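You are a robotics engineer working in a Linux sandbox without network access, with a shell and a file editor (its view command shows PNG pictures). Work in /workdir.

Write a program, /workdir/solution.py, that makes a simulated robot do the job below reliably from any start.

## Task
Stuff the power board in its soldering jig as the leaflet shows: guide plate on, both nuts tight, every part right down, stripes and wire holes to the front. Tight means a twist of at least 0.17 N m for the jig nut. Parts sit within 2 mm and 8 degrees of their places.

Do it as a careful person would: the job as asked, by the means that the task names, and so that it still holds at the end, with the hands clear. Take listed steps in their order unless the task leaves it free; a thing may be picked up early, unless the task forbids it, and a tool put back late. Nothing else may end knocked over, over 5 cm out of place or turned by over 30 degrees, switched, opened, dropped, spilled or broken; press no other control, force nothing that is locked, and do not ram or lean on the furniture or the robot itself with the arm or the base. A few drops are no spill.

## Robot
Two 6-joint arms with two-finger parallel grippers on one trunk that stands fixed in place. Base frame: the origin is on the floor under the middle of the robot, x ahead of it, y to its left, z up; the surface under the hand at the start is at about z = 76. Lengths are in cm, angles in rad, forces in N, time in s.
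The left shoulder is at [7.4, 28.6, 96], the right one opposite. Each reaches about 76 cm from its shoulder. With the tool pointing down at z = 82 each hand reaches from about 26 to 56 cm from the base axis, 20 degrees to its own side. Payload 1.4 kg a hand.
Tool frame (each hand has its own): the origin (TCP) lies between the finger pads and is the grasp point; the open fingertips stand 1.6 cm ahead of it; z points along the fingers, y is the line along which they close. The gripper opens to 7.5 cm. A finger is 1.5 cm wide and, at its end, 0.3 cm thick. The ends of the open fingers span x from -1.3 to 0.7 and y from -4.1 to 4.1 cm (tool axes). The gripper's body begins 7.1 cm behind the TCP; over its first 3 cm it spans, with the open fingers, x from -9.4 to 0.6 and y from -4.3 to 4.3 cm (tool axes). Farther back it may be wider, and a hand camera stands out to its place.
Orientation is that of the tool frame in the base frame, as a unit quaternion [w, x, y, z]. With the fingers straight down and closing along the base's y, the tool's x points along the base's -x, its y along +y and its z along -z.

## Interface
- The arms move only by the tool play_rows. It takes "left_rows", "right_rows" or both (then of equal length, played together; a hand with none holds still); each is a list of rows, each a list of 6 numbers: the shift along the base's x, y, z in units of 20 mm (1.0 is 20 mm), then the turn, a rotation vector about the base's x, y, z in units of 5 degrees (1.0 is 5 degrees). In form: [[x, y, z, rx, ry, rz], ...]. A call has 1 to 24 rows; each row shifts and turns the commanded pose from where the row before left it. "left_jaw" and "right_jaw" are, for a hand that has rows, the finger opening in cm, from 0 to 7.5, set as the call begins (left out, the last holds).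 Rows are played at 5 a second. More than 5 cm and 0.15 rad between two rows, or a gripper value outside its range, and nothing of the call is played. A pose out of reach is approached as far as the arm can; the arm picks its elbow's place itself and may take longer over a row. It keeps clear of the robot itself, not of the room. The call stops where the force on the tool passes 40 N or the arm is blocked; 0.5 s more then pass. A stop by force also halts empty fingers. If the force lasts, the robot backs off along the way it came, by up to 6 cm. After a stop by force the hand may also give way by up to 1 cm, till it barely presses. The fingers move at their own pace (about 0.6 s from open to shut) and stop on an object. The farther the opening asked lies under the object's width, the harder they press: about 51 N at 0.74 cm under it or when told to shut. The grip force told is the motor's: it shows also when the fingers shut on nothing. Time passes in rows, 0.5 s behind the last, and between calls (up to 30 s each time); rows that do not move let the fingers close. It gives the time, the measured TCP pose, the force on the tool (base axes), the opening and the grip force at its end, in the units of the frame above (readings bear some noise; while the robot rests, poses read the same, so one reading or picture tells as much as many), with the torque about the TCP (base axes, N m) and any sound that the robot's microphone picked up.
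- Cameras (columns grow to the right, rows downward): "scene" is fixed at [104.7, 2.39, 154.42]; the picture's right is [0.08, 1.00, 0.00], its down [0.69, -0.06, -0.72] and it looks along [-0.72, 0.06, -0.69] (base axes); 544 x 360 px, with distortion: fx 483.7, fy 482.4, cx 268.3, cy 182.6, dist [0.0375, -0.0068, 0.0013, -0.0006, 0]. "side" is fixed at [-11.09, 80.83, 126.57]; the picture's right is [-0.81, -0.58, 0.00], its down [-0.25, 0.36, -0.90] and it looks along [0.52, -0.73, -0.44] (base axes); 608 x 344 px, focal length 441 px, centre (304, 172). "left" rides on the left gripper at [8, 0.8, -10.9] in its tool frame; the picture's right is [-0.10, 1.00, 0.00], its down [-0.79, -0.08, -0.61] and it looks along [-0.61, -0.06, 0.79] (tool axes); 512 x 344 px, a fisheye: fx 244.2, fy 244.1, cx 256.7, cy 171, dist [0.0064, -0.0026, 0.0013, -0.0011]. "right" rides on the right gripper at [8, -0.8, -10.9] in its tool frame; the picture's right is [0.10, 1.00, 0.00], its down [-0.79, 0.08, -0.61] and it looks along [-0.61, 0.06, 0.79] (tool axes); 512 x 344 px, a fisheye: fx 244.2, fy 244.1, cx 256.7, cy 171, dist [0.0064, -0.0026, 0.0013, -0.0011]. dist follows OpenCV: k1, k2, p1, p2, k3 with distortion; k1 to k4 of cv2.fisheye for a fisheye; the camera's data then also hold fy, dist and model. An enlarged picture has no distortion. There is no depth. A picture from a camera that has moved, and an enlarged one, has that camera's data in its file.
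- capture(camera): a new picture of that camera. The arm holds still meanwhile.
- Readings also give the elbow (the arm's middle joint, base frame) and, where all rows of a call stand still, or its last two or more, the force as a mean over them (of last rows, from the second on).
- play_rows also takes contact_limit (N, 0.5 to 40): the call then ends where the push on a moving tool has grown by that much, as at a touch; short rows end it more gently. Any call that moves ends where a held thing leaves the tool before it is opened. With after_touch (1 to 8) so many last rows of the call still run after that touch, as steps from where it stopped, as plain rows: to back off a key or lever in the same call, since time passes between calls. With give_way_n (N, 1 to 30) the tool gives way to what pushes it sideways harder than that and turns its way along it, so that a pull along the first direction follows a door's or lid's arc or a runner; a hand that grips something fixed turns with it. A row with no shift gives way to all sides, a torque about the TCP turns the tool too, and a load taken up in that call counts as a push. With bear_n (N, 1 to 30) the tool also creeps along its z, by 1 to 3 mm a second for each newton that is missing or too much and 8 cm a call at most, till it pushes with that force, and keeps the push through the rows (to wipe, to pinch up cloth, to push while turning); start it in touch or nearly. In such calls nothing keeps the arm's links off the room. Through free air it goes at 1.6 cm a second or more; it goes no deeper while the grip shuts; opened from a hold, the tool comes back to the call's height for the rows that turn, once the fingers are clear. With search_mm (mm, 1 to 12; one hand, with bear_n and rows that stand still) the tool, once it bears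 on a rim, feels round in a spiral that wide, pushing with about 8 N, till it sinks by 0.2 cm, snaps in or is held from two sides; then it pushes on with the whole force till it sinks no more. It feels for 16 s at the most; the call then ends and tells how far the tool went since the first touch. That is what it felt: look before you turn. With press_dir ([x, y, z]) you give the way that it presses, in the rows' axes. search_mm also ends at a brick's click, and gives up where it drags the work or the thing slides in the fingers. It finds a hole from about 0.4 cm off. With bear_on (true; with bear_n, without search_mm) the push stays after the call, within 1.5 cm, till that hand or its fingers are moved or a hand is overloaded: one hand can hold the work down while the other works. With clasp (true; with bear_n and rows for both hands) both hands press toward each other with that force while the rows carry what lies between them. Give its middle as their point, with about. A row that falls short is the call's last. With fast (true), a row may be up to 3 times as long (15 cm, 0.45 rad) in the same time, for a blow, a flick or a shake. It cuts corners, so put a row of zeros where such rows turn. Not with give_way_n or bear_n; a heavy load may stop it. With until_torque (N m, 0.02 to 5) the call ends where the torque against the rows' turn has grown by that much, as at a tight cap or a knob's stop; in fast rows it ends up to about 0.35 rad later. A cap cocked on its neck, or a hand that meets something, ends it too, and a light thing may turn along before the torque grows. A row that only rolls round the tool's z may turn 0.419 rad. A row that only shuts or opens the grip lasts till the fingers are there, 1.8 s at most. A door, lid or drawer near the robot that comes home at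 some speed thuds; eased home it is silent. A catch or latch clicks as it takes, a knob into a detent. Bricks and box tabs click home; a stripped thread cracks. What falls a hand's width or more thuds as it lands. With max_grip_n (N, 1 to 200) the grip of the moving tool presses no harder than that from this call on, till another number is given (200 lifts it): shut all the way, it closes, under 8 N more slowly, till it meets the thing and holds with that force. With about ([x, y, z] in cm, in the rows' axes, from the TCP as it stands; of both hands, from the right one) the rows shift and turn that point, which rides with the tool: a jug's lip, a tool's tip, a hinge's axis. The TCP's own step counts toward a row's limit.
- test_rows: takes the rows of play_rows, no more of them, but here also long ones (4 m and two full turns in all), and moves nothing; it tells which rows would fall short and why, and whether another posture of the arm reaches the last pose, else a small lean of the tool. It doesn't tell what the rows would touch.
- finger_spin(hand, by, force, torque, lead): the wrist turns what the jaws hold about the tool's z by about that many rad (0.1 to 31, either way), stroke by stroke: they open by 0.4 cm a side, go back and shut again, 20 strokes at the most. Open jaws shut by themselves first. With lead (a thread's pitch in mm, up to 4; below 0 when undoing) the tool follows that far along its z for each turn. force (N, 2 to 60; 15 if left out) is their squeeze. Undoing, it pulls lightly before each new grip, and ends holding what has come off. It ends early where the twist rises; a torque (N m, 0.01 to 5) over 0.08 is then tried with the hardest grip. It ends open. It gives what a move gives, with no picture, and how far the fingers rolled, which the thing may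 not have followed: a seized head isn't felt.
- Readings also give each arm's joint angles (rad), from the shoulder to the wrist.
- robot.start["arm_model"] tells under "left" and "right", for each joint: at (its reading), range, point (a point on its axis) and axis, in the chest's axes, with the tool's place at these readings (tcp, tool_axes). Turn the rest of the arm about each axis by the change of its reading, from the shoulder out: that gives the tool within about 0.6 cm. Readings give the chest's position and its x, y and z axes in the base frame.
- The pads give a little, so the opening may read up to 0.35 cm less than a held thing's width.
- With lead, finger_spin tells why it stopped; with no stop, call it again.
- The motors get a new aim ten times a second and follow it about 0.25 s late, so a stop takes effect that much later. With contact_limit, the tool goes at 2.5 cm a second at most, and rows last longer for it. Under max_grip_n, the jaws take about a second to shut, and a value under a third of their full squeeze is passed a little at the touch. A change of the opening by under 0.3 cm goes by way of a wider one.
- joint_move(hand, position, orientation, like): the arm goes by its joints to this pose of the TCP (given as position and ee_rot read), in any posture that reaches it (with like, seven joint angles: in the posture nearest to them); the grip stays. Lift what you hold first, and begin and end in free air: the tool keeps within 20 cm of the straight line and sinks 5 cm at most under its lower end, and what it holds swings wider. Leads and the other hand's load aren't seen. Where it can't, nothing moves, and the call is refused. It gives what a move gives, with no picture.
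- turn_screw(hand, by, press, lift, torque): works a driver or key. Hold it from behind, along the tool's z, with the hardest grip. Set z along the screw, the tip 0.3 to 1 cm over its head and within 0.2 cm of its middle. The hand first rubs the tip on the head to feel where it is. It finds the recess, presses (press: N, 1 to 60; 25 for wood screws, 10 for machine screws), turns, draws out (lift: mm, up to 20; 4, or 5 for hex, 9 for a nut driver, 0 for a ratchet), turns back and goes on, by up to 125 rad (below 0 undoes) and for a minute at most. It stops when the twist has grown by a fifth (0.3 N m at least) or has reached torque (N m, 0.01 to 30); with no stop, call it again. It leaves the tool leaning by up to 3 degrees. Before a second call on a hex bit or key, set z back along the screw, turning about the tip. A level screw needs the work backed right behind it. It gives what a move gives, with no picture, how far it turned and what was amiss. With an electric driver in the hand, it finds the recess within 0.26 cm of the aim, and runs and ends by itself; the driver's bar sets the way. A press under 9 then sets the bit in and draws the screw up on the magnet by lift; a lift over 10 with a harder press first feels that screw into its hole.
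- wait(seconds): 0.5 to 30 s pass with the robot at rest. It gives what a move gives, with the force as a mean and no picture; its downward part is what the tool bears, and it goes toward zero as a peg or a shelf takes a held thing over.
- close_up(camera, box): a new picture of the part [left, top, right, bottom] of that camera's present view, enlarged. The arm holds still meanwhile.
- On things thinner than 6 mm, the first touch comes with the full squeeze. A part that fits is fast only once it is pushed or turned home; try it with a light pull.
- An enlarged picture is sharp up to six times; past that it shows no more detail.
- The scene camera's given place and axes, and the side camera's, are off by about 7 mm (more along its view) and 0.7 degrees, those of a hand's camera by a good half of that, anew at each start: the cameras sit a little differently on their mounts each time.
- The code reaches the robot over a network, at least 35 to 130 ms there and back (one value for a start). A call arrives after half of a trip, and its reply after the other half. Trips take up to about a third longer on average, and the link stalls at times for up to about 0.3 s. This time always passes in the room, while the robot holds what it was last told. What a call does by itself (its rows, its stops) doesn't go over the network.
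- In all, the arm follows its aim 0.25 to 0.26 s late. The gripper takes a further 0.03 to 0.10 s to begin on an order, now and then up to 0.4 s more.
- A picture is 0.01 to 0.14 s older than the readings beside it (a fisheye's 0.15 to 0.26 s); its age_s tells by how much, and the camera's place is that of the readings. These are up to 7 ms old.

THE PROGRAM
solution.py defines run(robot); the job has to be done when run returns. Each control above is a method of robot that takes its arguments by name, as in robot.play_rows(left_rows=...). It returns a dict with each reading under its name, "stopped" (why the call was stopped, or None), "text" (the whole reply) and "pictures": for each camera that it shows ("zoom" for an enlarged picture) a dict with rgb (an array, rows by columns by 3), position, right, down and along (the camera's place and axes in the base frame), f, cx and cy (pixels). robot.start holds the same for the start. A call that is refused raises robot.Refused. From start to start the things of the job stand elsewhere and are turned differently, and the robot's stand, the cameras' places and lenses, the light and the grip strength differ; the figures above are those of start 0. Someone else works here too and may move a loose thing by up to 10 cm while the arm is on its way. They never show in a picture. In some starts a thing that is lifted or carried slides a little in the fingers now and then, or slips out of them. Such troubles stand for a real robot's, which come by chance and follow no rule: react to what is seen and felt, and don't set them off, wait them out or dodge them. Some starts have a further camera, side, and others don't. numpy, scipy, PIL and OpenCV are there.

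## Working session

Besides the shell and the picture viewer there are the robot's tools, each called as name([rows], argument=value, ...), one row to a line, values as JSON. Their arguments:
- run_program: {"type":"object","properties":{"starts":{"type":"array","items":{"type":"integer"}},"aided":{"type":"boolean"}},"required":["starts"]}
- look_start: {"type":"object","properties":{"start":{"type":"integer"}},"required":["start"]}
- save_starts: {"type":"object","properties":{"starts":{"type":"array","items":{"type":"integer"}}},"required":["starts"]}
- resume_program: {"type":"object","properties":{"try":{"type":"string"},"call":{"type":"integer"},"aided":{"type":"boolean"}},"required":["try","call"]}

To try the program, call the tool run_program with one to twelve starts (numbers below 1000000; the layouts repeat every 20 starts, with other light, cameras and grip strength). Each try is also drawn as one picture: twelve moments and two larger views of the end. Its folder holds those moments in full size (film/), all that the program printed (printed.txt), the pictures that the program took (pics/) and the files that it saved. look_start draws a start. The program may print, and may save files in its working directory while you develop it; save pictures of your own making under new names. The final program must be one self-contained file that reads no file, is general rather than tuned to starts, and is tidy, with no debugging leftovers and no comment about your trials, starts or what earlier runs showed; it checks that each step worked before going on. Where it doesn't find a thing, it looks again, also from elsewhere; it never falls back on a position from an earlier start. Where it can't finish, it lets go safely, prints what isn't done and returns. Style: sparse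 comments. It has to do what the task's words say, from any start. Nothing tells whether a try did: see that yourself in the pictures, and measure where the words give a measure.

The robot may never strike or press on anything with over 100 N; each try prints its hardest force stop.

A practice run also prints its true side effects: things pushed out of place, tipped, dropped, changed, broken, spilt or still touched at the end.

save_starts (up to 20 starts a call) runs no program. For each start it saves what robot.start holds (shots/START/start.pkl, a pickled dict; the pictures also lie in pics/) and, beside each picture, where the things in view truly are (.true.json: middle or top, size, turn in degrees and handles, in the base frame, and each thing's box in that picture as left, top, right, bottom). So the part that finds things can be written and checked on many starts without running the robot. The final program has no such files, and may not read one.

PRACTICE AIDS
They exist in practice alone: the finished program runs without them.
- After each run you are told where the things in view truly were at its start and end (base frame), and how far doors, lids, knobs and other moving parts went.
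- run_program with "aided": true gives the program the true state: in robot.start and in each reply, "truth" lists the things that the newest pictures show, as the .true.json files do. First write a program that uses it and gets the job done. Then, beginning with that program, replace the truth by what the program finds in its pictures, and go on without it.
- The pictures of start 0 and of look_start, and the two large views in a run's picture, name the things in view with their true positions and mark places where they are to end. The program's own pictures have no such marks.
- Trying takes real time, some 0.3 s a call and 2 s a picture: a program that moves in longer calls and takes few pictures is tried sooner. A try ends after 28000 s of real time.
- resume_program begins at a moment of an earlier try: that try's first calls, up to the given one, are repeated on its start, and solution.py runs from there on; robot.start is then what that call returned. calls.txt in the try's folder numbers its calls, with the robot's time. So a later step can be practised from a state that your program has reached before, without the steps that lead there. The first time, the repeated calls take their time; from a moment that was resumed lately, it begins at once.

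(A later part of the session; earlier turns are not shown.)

run_program(starts=[1,2,3,4,6])

```text
start 1: the program ran to its end; ended at 155 s after 114 calls; force stops 0; side effects: none; picture: runs/017_start1/film.png
truly, at the start (base frame, cm): bare power board middle [45.2, 30.5, 79.0], turned 0.0 degrees; guide plate middle [45.2, 45.5, 78.9], turned 0.0 degrees; transformer middle [52.4, -8.4, 78.8], turned -90.0 degrees; ring choke middle [52.4, -15.2, 78.9], turned -90.0 degrees; large capacitor middle [52.4, -21.6, 79.0], turned -90.0 degrees; large capacitor middle [52.4, -27.6, 79.0], turned -90.0 degrees; small capacitor middle [47.2, -21.6, 78.5], turned -90.0 degrees; small capacitor middle [47.2, -27.6, 78.5], turned -90.0 degrees; film capacitor middle [47.0, -8.4, 78.3], turned -90.0 degrees; film capacitor middle [47.0, -14.8, 78.3], turned -90.0 degrees; relay middle [42.2, -8.4, 78.3], turned -90.0 degrees; relay middle [42.2, -14.8, 78.3], turned -90.0 degrees; relay middle [42.2, -21.6, 78.3], turned -90.0 degrees; relay middle [42.2, -27.6, 78.3], turned -90.0 degrees; three-way terminal middle [37.6, -14.8, 78.3], turned -90.0 degrees; three-way terminal middle [37.6, -21.6, 78.3], turned -90.0 degrees
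truly, at the end (base frame, cm): bare power board middle [46.4, 10.0, 80.2], turned -90.0 degrees; guide plate middle [46.4, 10.0, 80.6], turned -90.0 degrees; transformer middle [52.4, -8.4, 78.8], turned -90.0 degrees; ring choke middle [52.4, -15.2, 78.9], turned -90.0 degrees; large capacitor middle [52.4, -21.6, 79.0], turned -90.0 degrees; large capacitor middle [52.4, -27.6, 79.0], turned -90.0 degrees; small capacitor middle [47.2, -21.6, 78.5], turned -90.0 degrees; small capacitor middle [47.2, -27.6, 78.5], turned -90.0 degrees; film capacitor middle [47.0, -8.4, 78.3], turned -90.0 degrees; film capacitor middle [47.0, -14.8, 78.3], turned -90.0 degrees; relay middle [42.2, -8.4, 78.3], turned -90.0 degrees; relay middle [42.2, -14.8, 78.3], turned -90.0 degrees; relay middle [42.2, -21.6, 78.3], turned -90.0 degrees; relay middle [42.2, -27.6, 78.3], turned -90.0 degrees; three-way terminal middle [37.6, -14.8, 78.3], turned -90.0 degrees; three-way terminal middle [37.6, -21.6, 78.3], turned -90.0 degrees
[44 56s] board off [ 0.01  0.04  0.06 -0.07 -0.21  0.07]
[67 90s] plate off [-0.07 -0.02  0.16  0.08 -0.12  0.17]
[71 94s] plate [ 0.01 -0.09 -0.13  0.    0.    0.16]
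[80 107s] left 10 100 -120
[114 155s] END wall 455

start 2: the program ran to its end; ended at 146 s after 74 calls; force stops 0; side effects: power guide is still touched; picture: runs/017_start2/film.png
truly, at the start (base frame, cm): bare power board middle [45.2, 30.5, 79.0], turned 0.0 degrees; guide plate middle [45.2, 45.5, 78.9], turned 0.0 degrees; transformer middle [52.4, -8.4, 78.8], turned -90.0 degrees; ring choke middle [52.4, -15.2, 78.9], turned -90.0 degrees; large capacitor middle [52.4, -21.6, 79.0], turned -90.0 degrees; large capacitor middle [52.4, -27.6, 79.0], turned -90.0 degrees; small capacitor middle [47.2, -21.6, 78.5], turned -90.0 degrees; small capacitor middle [47.2, -27.6, 78.5], turned -90.0 degrees; film capacitor middle [47.0, -8.4, 78.3], turned -90.0 degrees; film capacitor middle [47.0, -14.8, 78.3], turned -90.0 degrees; relay middle [42.2, -8.4, 78.3], turned -90.0 degrees; relay middle [42.2, -14.8, 78.3], turned -90.0 degrees; relay middle [42.2, -21.6, 78.3], turned -90.0 degrees; relay middle [42.2, -27.6, 78.3], turned -90.0 degrees; three-way terminal middle [37.6, -14.8, 78.3], turned -90.0 degrees; three-way terminal middle [37.6, -21.6, 78.3], turned -90.0 degrees
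truly, at the end (base frame, cm): bare power board middle [46.3, 10.0, 80.3], turned -90.0 degrees; guide plate middle [46.1, 10.0, 82.1], turned -92.0 degrees; transformer middle [52.4, -8.4, 78.8], turned -90.0 degrees; ring choke middle [52.4, -15.2, 78.9], turned -90.0 degrees; large capacitor middle [52.4, -21.6, 79.0], turned -90.0 degrees; large capacitor middle [52.4, -27.6, 79.0], turned -90.0 degrees; small capacitor middle [47.2, -21.6, 78.5], turned -90.0 degrees; small capacitor middle [47.2, -27.6, 78.5], turned -90.0 degrees; film capacitor middle [47.0, -8.4, 78.3], turned -90.0 degrees; film capacitor middle [47.0, -14.8, 78.3], turned -90.0 degrees; relay middle [42.2, -8.4, 78.3], turned -90.0 degrees; relay middle [42.2, -14.8, 78.3], turned -90.0 degrees; relay middle [42.2, -21.6, 78.3], turned -90.0 degrees; relay middle [42.2, -27.6, 78.3], turned -90.0 degrees; three-way terminal middle [37.6, -14.8, 78.3], turned -90.0 degrees; three-way terminal middle [37.6, -21.6, 78.3], turned -90.0 degrees
[39 48s] board off [-0.01  0.05  0.07 -0.18 -0.23  0.19]
[74 146s] plate off [-0.06 -0.16  1.54 11.29  0.93 -2.19]
Traceback (most recent call last):
  File "solution.py", line 1146, in run
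    script(job)
    ~~~~~~^^^^^
  File "solution.py", line 1157, in script
    job.fit_plate()
    ~~~~~~~~~~~~~^^
  File "solution.py", line 937, in fit_plate
    local = self.line_up(arm, Plate, local, raised(home, 2.1), (0.06, 0.06, 0.15, 0.4, 0.8, 0.25))
  File "solution.py", line 896, in line_up
    arm.go(goal, step=max(0.5, 0.5 * height))
    ~~~~~~^^^^^^^^^^^^^^^^^^^^^^^^^^^^^^^^^^^
  File "solution.py", line 1114, in g
    n = Dev.calls; r = f(s, *a, **k); say(name, fmt(s, a, k, r, Dev.calls - n)); return r
                       ~^^^^^^^^^^^^
  File "solution.py", line 620, in go
    return self.follow(self.route(goals, step), **options)
                       ~~~~~~~~~~^^^^^^^^^^^^^
  File "solution.py", line 603, in route
    raise Trouble("a pose is out of the %s arm's reach" % self.side)
<run_path>.Trouble: a pose is out of the left arm's reach
[74 146s] END wall 662

start 3: the program ran to its end; ended at 188 s after 146 calls; force stops 0; side effects: none; picture: runs/017_start3/film.png
truly, at the start (base frame, cm): bare power board middle [45.2, 30.5, 79.0], turned 0.0 degrees; guide plate middle [45.2, 45.5, 78.9], turned 0.0 degrees; transformer middle [52.4, -8.4, 78.8], turned -90.0 degrees; ring choke middle [52.4, -15.2, 78.9], turned -90.0 degrees; large capacitor middle [52.4, -21.6, 79.0], turned -90.0 degrees; large capacitor middle [52.4, -27.6, 79.0], turned -90.0 degrees; small capacitor middle [47.2, -21.6, 78.5], turned -90.0 degrees; small capacitor middle [47.2, -27.6, 78.5], turned -90.0 degrees; film capacitor middle [47.0, -8.4, 78.3], turned -90.0 degrees; film capacitor middle [47.0, -14.8, 78.3], turned -90.0 degrees; relay middle [42.2, -8.4, 78.3], turned -90.0 degrees; relay middle [42.2, -14.8, 78.3], turned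 -90.0 degrees; relay middle [42.2, -21.6, 78.3], turned -90.0 degrees; relay middle [42.2, -27.6, 78.3], turned -90.0 degrees; three-way terminal middle [37.6, -14.8, 78.3], turned -90.0 degrees; three-way terminal middle [37.6, -21.6, 78.3], turned -90.0 degrees
truly, at the end (base frame, cm): bare power board middle [46.4, 10.0, 80.2], turned -90.0 degrees; guide plate middle [46.4, 10.0, 80.6], turned -90.0 degrees; transformer middle [52.4, -8.4, 78.8], turned -90.0 degrees; ring choke middle [52.4, -15.2, 78.9], turned -90.0 degrees; large capacitor middle [52.4, -21.6, 79.0], turned -90.0 degrees; large capacitor middle [52.4, -27.6, 79.0], turned -90.0 degrees; small capacitor middle [47.2, -21.6, 78.5], turned -90.0 degrees; small capacitor middle [47.2, -27.6, 78.5], turned -90.0 degrees; film capacitor middle [47.0, -8.4, 78.3], turned -90.0 degrees; film capacitor middle [47.0, -14.8, 78.3], turned -90.0 degrees; relay middle [42.2, -8.4, 78.3], turned -90.0 degrees; relay middle [42.2, -14.8, 78.3], turned -90.0 degrees; relay middle [42.2, -21.6, 78.3], turned -90.0 degrees; relay middle [42.2, -27.6, 78.3], turned -90.0 degrees; three-way terminal middle [37.6, -14.8, 78.3], turned -90.0 degrees; three-way terminal middle [37.6, -21.6, 78.3], turned -90.0 degrees
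[47 56s] board off [ 0.39  0.78  0.79  1.25 -0.79  0.07]
[57 69s] board off [ 0.01  0.04  0.07  0.13 -0.2  -0.05]
[95 115s] plate off [-0.07 -0.06  0.34 -0.29  0.24 -0.  ]
[103 127s] plate off [-0.   -0.05  0.19  0.18 -0.03  0.04]
[107 131s] plate [-0.02 -0.12 -0.13  0.    0.    0.05]
[116 144s] left 10 100 -120
[146 187s] END wall 541

start 4: the program ran to its end; ended at 163 s after 120 calls; force stops 0; side effects: none; picture: runs/017_start4/film.png
truly, at the start (base frame, cm): bare power board middle [45.2, 30.5, 79.0], turned 0.0 degrees; guide plate middle [45.2, 45.5, 78.9], turned 0.0 degrees; transformer middle [52.4, -8.4, 78.8], turned -90.0 degrees; ring choke middle [52.4, -15.2, 78.9], turned -90.0 degrees; large capacitor middle [52.4, -21.6, 79.0], turned -90.0 degrees; large capacitor middle [52.4, -27.6, 79.0], turned -90.0 degrees; small capacitor middle [47.2, -21.6, 78.5], turned -90.0 degrees; small capacitor middle [47.2, -27.6, 78.5], turned -90.0 degrees; film capacitor middle [47.0, -8.4, 78.3], turned -90.0 degrees; film capacitor middle [47.0, -14.8, 78.3], turned -90.0 degrees; relay middle [42.2, -8.4, 78.3], turned -90.0 degrees; relay middle [42.2, -14.8, 78.3], turned -90.0 degrees; relay middle [42.2, -21.6, 78.3], turned -90.0 degrees; relay middle [42.2, -27.6, 78.3], turned -90.0 degrees; three-way terminal middle [37.6, -14.8, 78.3], turned -90.0 degrees; three-way terminal middle [37.6, -21.6, 78.3], turned -90.0 degrees
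truly, at the end (base frame, cm): bare power board middle [46.4, 10.0, 80.2], turned -90.0 degrees; guide plate middle [46.4, 10.0, 80.6], turned -90.0 degrees; transformer middle [52.4, -8.4, 78.8], turned -90.0 degrees; ring choke middle [52.4, -15.2, 78.9], turned -90.0 degrees; large capacitor middle [52.4, -21.6, 79.0], turned -90.0 degrees; large capacitor middle [52.4, -27.6, 79.0], turned -90.0 degrees; small capacitor middle [47.2, -21.6, 78.5], turned -90.0 degrees; small capacitor middle [47.2, -27.6, 78.5], turned -90.0 degrees; film capacitor middle [47.0, -8.4, 78.3], turned -90.0 degrees; film capacitor middle [47.0, -14.8, 78.3], turned -90.0 degrees; relay middle [42.2, -8.4, 78.3], turned -90.0 degrees; relay middle [42.2, -14.8, 78.3], turned -90.0 degrees; relay middle [42.2, -21.6, 78.3], turned -90.0 degrees; relay middle [42.2, -27.6, 78.3], turned -90.0 degrees; three-way terminal middle [37.6, -14.8, 78.3], turned -90.0 degrees; three-way terminal middle [37.6, -21.6, 78.3], turned -90.0 degrees
[44 56s] board off [ 0.03  0.05  0.12 -0.2  -0.02  0.05]
[77 101s] plate off [ 0.   -0.    0.15  0.17 -0.05 -0.12]
[81 106s] plate [ 0.03 -0.12 -0.13  0.    0.   -0.12]
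[90 119s] left 10 100 -125
[120 163s] END wall 444

start 6: the program ran to its end; ended at 175 s after 139 calls; force stops 0; side effects: none; picture: runs/017_start6/film.png
truly, at the start (base frame, cm): bare power board middle [45.2, 30.5, 79.0], turned 0.0 degrees; guide plate middle [45.2, 45.5, 78.9], turned 0.0 degrees; transformer middle [52.4, -8.4, 78.8], turned -90.0 degrees; ring choke middle [52.4, -15.2, 78.9], turned -90.0 degrees; large capacitor middle [52.4, -21.6, 79.0], turned -90.0 degrees; large capacitor middle [52.4, -27.6, 79.0], turned -90.0 degrees; small capacitor middle [47.2, -21.6, 78.5], turned -90.0 degrees; small capacitor middle [47.2, -27.6, 78.5], turned -90.0 degrees; film capacitor middle [47.0, -8.4, 78.3], turned -90.0 degrees; film capacitor middle [47.0, -14.8, 78.3], turned -90.0 degrees; relay middle [42.2, -8.4, 78.3], turned -90.0 degrees; relay middle [42.2, -14.8, 78.3], turned -90.0 degrees; relay middle [42.2, -21.6, 78.3], turned -90.0 degrees; relay middle [42.2, -27.6, 78.3], turned -90.0 degrees; three-way terminal middle [37.6, -14.8, 78.3], turned -90.0 degrees; three-way terminal middle [37.6, -21.6, 78.3], turned -90.0 degrees
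truly, at the end (base frame, cm): bare power board middle [46.4, 10.0, 80.2], turned -90.0 degrees; guide plate middle [46.4, 10.0, 80.6], turned -90.0 degrees; transformer middle [52.4, -8.4, 78.8], turned -90.0 degrees; ring choke middle [52.4, -15.2, 78.9], turned -90.0 degrees; large capacitor middle [52.4, -21.6, 79.0], turned -90.0 degrees; large capacitor middle [52.4, -27.6, 79.0], turned -90.0 degrees; small capacitor middle [47.2, -21.6, 78.5], turned -90.0 degrees; small capacitor middle [47.2, -27.6, 78.5], turned -90.0 degrees; film capacitor middle [47.0, -8.4, 78.3], turned -90.0 degrees; film capacitor middle [47.0, -14.8, 78.3], turned -90.0 degrees; relay middle [42.2, -8.4, 78.3], turned -90.0 degrees; relay middle [42.2, -14.8, 78.3], turned -90.0 degrees; relay middle [42.2, -21.6, 78.3], turned -90.0 degrees; relay middle [42.2, -27.6, 78.3], turned -90.0 degrees; three-way terminal middle [37.6, -14.8, 78.3], turned -90.0 degrees; three-way terminal middle [37.6, -21.6, 78.3], turned -90.0 degrees
[37 47s] board off [ 0.    0.02  0.07  0.04 -0.23  0.22]
[67 85s] plate off [-0.05 -0.05  0.4  -0.4   0.23  0.09]
[90 107s] plate off [-0.02 -0.06  0.46 -0.16  0.09  0.04]
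[97 117s] plate off [ 0.01 -0.04  0.12  0.15 -0.    0.01]
[101 121s] plate [ 0.03 -0.07 -0.09  0.    0.   -0.07]
[110 134s] left 10 100 -125
[139 175s] END wall 496
```

```bash
cd /workdir && ls && wc -l src/* && cat src/a_geom.py src/a_look.py
```

```text
B009.pkl
D009.pkl
J009.pkl
R009.pkl
T_board.pkl
T_boardB.pkl
T_jig.pkl
T_plate.pkl
T_plateB.pkl
a1.py
a10.py
a11.py
a12.py
a13.py
a14.py
a15.py
a16.py
a17.py
a2.py
a3.py
a4.py
a5.py
a6.py
a7.py
a8.py
a9.py
an1.py
an2.py
an3.py
an4.py
b1.py
b2.py
b3.py
b4.py
b5.py
b6.py
build.py
c1.py
c2.py
c3.py
c4.py
c5.py
c6.py
c7.py
c8.py
cl.py
corr.pkl
dev.py
err3.pkl
fing.pkl
harness.py
jigviews.pkl
kin.py
m1.py
m2.py
m3.py
m4.py
m5.py
m6.py
mont.py
ov.py
pics
reach.py
reach2.py
runs
s1.py
s2.py
shots
solution.py
src
src_v1
start0
v
vis0.py
  122 src/a_geom.py
  163 src/a_look.py
  134 src/b_view.py
  284 src/c_arm.py
  359 src/d_job.py
 1062 total
import itertools

import cv2
import numpy as np
from numpy.linalg import inv, norm
from scipy.spatial.transform import Rotation

DOWN = np.diag([-1.0, 1.0, -1.0])


def rot(vector):
    return cv2.Rodrigues(np.array(vector, float))[0]


def rotvec(R):
    return Rotation.from_matrix(R).as_rotvec()


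def rx(degrees):
    return rot([np.radians(degrees), 0, 0])


def ry(degrees):
    return rot([0, np.radians(degrees), 0])


def rz(degrees):
    return rot([0, 0, np.radians(degrees)])


def pose(p=(0, 0, 0), R=np.eye(3)):
    T = np.eye(4)
    T[:3, :3], T[:3, 3] = R, p
    return T


def nudge(v):
    return pose(v[:3], rot(v[3:]))


def gap(A, B):
    """Shift and turn that take pose A to pose B, in A's axes."""
    D = inv(A) @ B
    return np.r_[D[:3, 3], rotvec(D[:3, :3])]


def apply(T, X):
    return np.asarray(X, float) @ T[:3, :3].T + T[:3, 3]


def yaw_of(T):
    return np.degrees(np.arctan2(T[1, 0] - T[0, 1], T[0, 0] + T[1, 1]))


def tilt_of(T):
    return np.degrees(np.arccos(np.clip(T[2, 2], -1, 1)))


def wrap(degrees, period=360):
    return (degrees + period / 2) % period - period / 2


# An edge model has a row for each point: place, tangent, and the sign of the step in brightness toward the
# tangent's right as seen from the camera (0 if unknown). Outlines run so that their right is outward.
# A sign of size COLOUR stands for a step in how much a pixel has of the thing's colour.
COLOUR = 2


def signed(edges, sign):
    return np.c_[edges[:, :6], np.full(len(edges), sign)]


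def line(a, b, n, sign=0):
    a, b = np.array(a, float), np.array(b, float)
    t = (np.arange(n)[:, None] + 1) / (n + 1)
    return np.c_[a + (b - a) * t, np.tile(np.r_[(b - a) / norm(b - a), sign], (n, 1))]


def corners(x, y, w, h, z):
    return np.array([(x + i * w / 2, y + j * h / 2, z) for i, j in ((-1, -1), (1, -1), (1, 1), (-1, 1))])


def outline(x, y, w, h, z, sign=0, step=0.3):
    c = corners(x, y, w, h, z)
    return np.vstack([line(c[i - 1], c[i], max(2, int(norm(c[i] - c[i - 1]) / step)), sign) for i in range(4)])


def ring(x, y, r, z, sign=0, n=24):
    a = np.arange(n) * 2 * np.pi / n
    return np.c_[x + r * np.cos(a), y + r * np.sin(a), z + 0 * a, -np.sin(a), np.cos(a), 0 * a, sign + 0 * a]


def facing(edges, eye):
    """Which points of a level outline belong to a wall that the eye sees from outside."""
    return ((eye[:2] - edges[:, :2]) * np.c_[edges[:, 4], -edges[:, 3]]).sum(1) > 0


def lowered(edges, depth):
    return edges - np.outer(np.broadcast_to(depth, len(edges)), [0, 0, 1, 0, 0, 0, 0])


def moved(T, edges):
    return np.c_[apply(T, edges[:, :3]), edges[:, 3:6] @ T[:3, :3].T, edges[:, 6]]


def prism(eye, w, h, top, foot, round_=False, x=0.0, y=0.0, step=0.15):
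    """Silhouette of an upright block or cylinder, and the edges inside it."""
    if round_:
        rim = ring(x, y, w / 2, top, n=int(np.pi * w / step))
        d = eye[:2] - (x, y)
        half = np.arccos(min(w / 2 / norm(d), 1))
        posts = [(x + w / 2 * np.cos(a), y + w / 2 * np.sin(a)) for a in np.arctan2(d[1], d[0]) + np.array([-half, half])]
        sides = [line((*posts[0], top), (*posts[0], foot), 10), line((*posts[1], foot), (*posts[1], top), 10)]
    else:
        rim = outline(x, y, w, h, top, step=step)
        c = corners(x, y, w, h, top)
        seen = [eye[0] < x - w / 2, eye[1] < y - h / 2, eye[0] > x + w / 2, eye[1] > y + h / 2]
        down = np.array([0, 0, foot - top])
        sides = [line(*((c[i], c[i] + down) if seen[(i + 1) % 4] else (c[i] + down, c[i])), 10)
                 for i in range(4) if seen[i] != seen[(i + 1) % 4]]
    near = facing(rim, eye)
    return np.vstack([lowered(rim, near * (top - foot))] + sides), rim[near]


# Colours relative to the fingers' grey: red against green, yellow against blue, brightness.
PALETTE = [("grey", (-0.05, -0.07, 0.19)), ("grey", (-0.03, -0.05, 0.28)), ("grey", (-0.04, -0.03, 0.08)),
           ("black", (0.0, 0.0, -0.03)), ("black", (0.0, 0.05, -0.15)), ("black", (0.15, 0.05, -0.1)),
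           ("bench", (-0.27, 0.0, 0.06)), ("bench", (-0.2, 0.05, -0.05)),
           ("green", (-0.55, 0.0, 0.15)), ("green", (-0.9, 0.05, 0.1)), ("green", (-0.3, -0.02, 0.22)),
           ("green", (-0.55, 0.2, 0.05)),
           ("khaki", (0.03, 0.25, 0.22)), ("khaki", (0.04, 0.3, 0.12)),
           ("brown", (0.3, 0.2, 0.05)), ("brown", (0.38, 0.3, -0.05)), ("brown", (0.2, 0.12, 0.08)),
           ("pink", (0.18, 0.05, 0.23)), ("pink", (0.25, 0.12, 0.18)),
           ("red", (1.05, 0.55, 0.1)), ("orange", (0.75, 0.73, 0.15)),
           ("yellow", (0.24, 0.75, 0.17)),
           ("blue", (-0.25, -0.65, 0.1)), ("blue", (-0.05, -0.35, 0.03))]

# The inner edge, tip and outer edge of a finger in tool axes, y measured from its pad.
FINGER = [((-2.29, 0.01, -0.43), (-0.55, 0, 1.6), 10), ((-0.55, 0, 1.6), (0.45, 0, 1.6), 6),
          ((0.48, 0.02, 1.67), (0.55, 0.17, 1.67), 3), ((0.6, 0.305, 1.42), (0.58, 0.84, -1.48), 10)]
FINGER_HULLS = [[(0.65, 0.3, 1.67), (0.5, 0, 1.67), (-0.55, 0, 1.6), (-2.3, 0, -0.4), (0.8, 0.75, -1.5), (0.8, 0, -1.5)],
                [(-2.3, 0, -0.4), (0.8, 0.75, -1.5), (0.8, 0, -1.5), (1.1, 2.6, -5), (1.1, 2.6, -7), (1.1, 0, -7), (-7, 0.2, -6)]]
GRIPPER_BODY = [(x, y, z) for x in (-9, 1.0) for y in (-5.5, 5.5) for z in (-6.9, -9)]
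TIP = 1.6


def finger_edges(opening):
    left = [line(*[np.multiply(p, (1, -1, 1)) - (0, opening / 2, 0) for p in (b, a)], n, 1) for a, b, n in FINGER]
    right = [line(*[np.add(p, (0, opening / 2, 0)) for p in (a, b)], n, 1) for a, b, n in FINGER]
    return np.vstack(left + right) * [1, 1, 1, 1, 1, 1, -1]


def inside(x, y, cx, cy, w, h):
    return (abs(x - cx) < w / 2) & (abs(y - cy) < h / 2)


# The kit. Each thing's axes: x along its length, -y to its front, z up.

WINDOWS = {
    "two-way terminal": [(-7.2, -5.1)],
    "three-way terminal": [(-2.4, -5.1), (2.4, -5.1), (7.2, -5.1)],
    "relay": [(-8.0, -2.2), (-4.4, -2.2), (4.4, -2.2), (8.0, -2.2)],
    "small capacitor": [(4.4, 1.0), (7.8, 1.0)],
    "film capacitor": [(-8.0, 0.6), (-4.2, 0.6)],
    "ring choke": [(-2.0, 4.8)],
    "transformer": [(-7.2, 4.0)],
    "large capacitor": [(3.0, 4.5), (7.4, 4.5)],
}
SIZES = {"two-way terminal": (1.8, 1.4, 2.1), "three-way terminal": (2.4, 1.4, 2.1), "relay": (2.0, 1.6, 2.1),
         "small capacitor": (1.6, 1.6, 2.5), "film capacitor": (2.6, 1.2, 2.2), "ring choke": (2.8, 1.6, 3.3),
         "transformer": (4.2, 3.5, 3.1), "large capacitor": (2.5, 2.5, 3.5)}
ROUND = ("small capacitor", "large capacitor")
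STUDS = [(-11.4, 0.0), (11.4, 1.8)]
SINK = (0.0, 1.2, 3.4, 1.4)
HANDLE = (0.0, -2.0, 3.0, 1.4)


class Plate:
    name = "guide plate"
    doubt = 2
    colours = ("khaki",)
    openings = [(x, y, SIZES[k][0] + 0.08, SIZES[k][1] + 0.08, k in ROUND) for k in WINDOWS for x, y in WINDOWS[k]]
    openings.append((0.0, 1.2, 3.78, 1.78, False))
    rims = np.vstack([ring(x, y, w / 2, 0, 1) if round_ else outline(x, y, w, h, 0, 1) for x, y, w, h, round_ in openings])
    rim = outline(0, 0, 24.4, 13.4, 0, -1, 0.6)
    solids = [np.vstack([corners(*HANDLE, 0), corners(*HANDLE, 2.2)])]

    @classmethod
    def edges(cls, eye):
        return np.vstack([cls.rims, lowered(cls.rim, 0.4 * facing(cls.rim, eye))])

    @classmethod
    def border(cls, eye):
        return np.vstack([signed(cls.rims[::2], COLOUR), signed(cls.rim, -COLOUR), signed(cls.rim, -COLOUR)])

    @classmethod
    def stencil(cls, x, y):
        holes = np.any([inside(x, y, *o[:4]) for o in cls.openings], axis=0)
        return 2.0 * (inside(x, y, 0, 0, 24.4, 13.4) & ~holes) - inside(x, y, 0, 0, 25.4, 14.4)


class Board:
    name = "board"
    doubt = 2
    colours = ("green",)
    legs = {"two-way terminal": [(-0.4, 0), (0.4, 0)], "three-way terminal": [(-0.75, 0), (0, 0), (0.75, 0)],
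            "relay": corners(0, 0, 1.2, 0.8, 0)[:, :2], "small capacitor": [(0, -0.375), (0, 0.375)],
            "film capacitor": [(-1, 0), (1, 0)], "ring choke": corners(0, 0, 1.8, 0.8, 0)[:, :2],
            "transformer": corners(0, 0, 2.0, 2.5, 0)[:, :2], "large capacitor": [(0, -0.5), (0, 0.5)]}
    pads = np.vstack([ring(x + i, y + j, 0.23, 0, -1, 6) for k, pins in legs.items() for x, y in WINDOWS[k] for i, j in pins])
    rim = outline(0, 0, 20, 13, 0)
    solids = [np.vstack([corners(*SINK, 0), corners(*SINK, 2.6)])]

    @classmethod
    def edges(cls, eye):
        return np.vstack([cls.pads, lowered(cls.rim, 0.16 * facing(cls.rim, eye))])

    @classmethod
    def border(cls, eye):
        return signed(cls.rim, -COLOUR)

    @staticmethod
    def stencil(x, y):
        return 2.0 * (inside(x, y, 0, 0, 20, 13) & ~inside(x, y, *SINK)) - inside(x, y, 0, 0, 22, 15)


class Jig:
    name = "jig"
    doubt = 5
    colours = ("brown",)
    rim = outline(0, 0, 24.96, 14.96, 0)
    label = np.vstack([outline(0, -7.15, 6, 0.5, 0, -1, 0.2), line((3, -7.3, 0), (3, -7, 0), 14, -1),
                       line((-3, -7, 0), (-3, -7.3, 0), 14, -1)])
    solids = []

    @classmethod
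    def edges(cls, eye):
        return np.vstack([signed(cls.rim[~facing(cls.rim, eye + (0, -2, 0))], -COLOUR), cls.label])

    @classmethod
    def border(cls, eye):
        foot = lowered(cls.rim, 1.7 * facing(cls.rim, eye))
        return np.vstack([signed(foot[::2], -COLOUR), signed(cls.label[-28:], COLOUR)])

    @staticmethod
    def stencil(x, y):
        frame = inside(x, y, 0, 0, 25, 15) & ~inside(x, y, 0, 0, 19.4, 12.4) & ~inside(x, y, 0, -7.15, 6, 0.6)
        return 2.0 * frame - (inside(x, y, 0, 0, 27, 17) & ~inside(x, y, 0, 0, 16, 9))


class Foam:
    name = "foam"
    doubt = 5
    colours = ("pink",)
    rim = outline(0, 0, 25.6, 21.45, 0, 0, 0.4)
    solids = []

    @classmethod
    def edges(cls, eye):
        return cls.rim

    @classmethod
    def border(cls, eye):
        return signed(cls.rim, -COLOUR)

    @staticmethod
    def stencil(x, y):
        return 2.0 * inside(x, y, 0, 0, 25.6, 21.45) - inside(x, y, 0, 0, 28.6, 24.4)


# Small things have their origin in the middle of their top.

class Nut:
    name = "nut"
    colours = ("yellow", "khaki")
    size = (2.44, 2.44, 0.8)
    solid = np.vstack([ring(0, 0, 1.25, z, n=12)[:, :3] for z in (0, -0.8)])

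    @staticmethod
    def border(eye):
        return signed(prism(eye, 2.44, 2.44, -0.05, -0.8, True)[0], -COLOUR)

    @staticmethod
    def edges(eye):
        return np.vstack([prism(eye, 2.44, 2.44, -0.05, -0.8, True, step=0.3)[0], ring(0, 0, 0.32, 0, 1, 36)])
```

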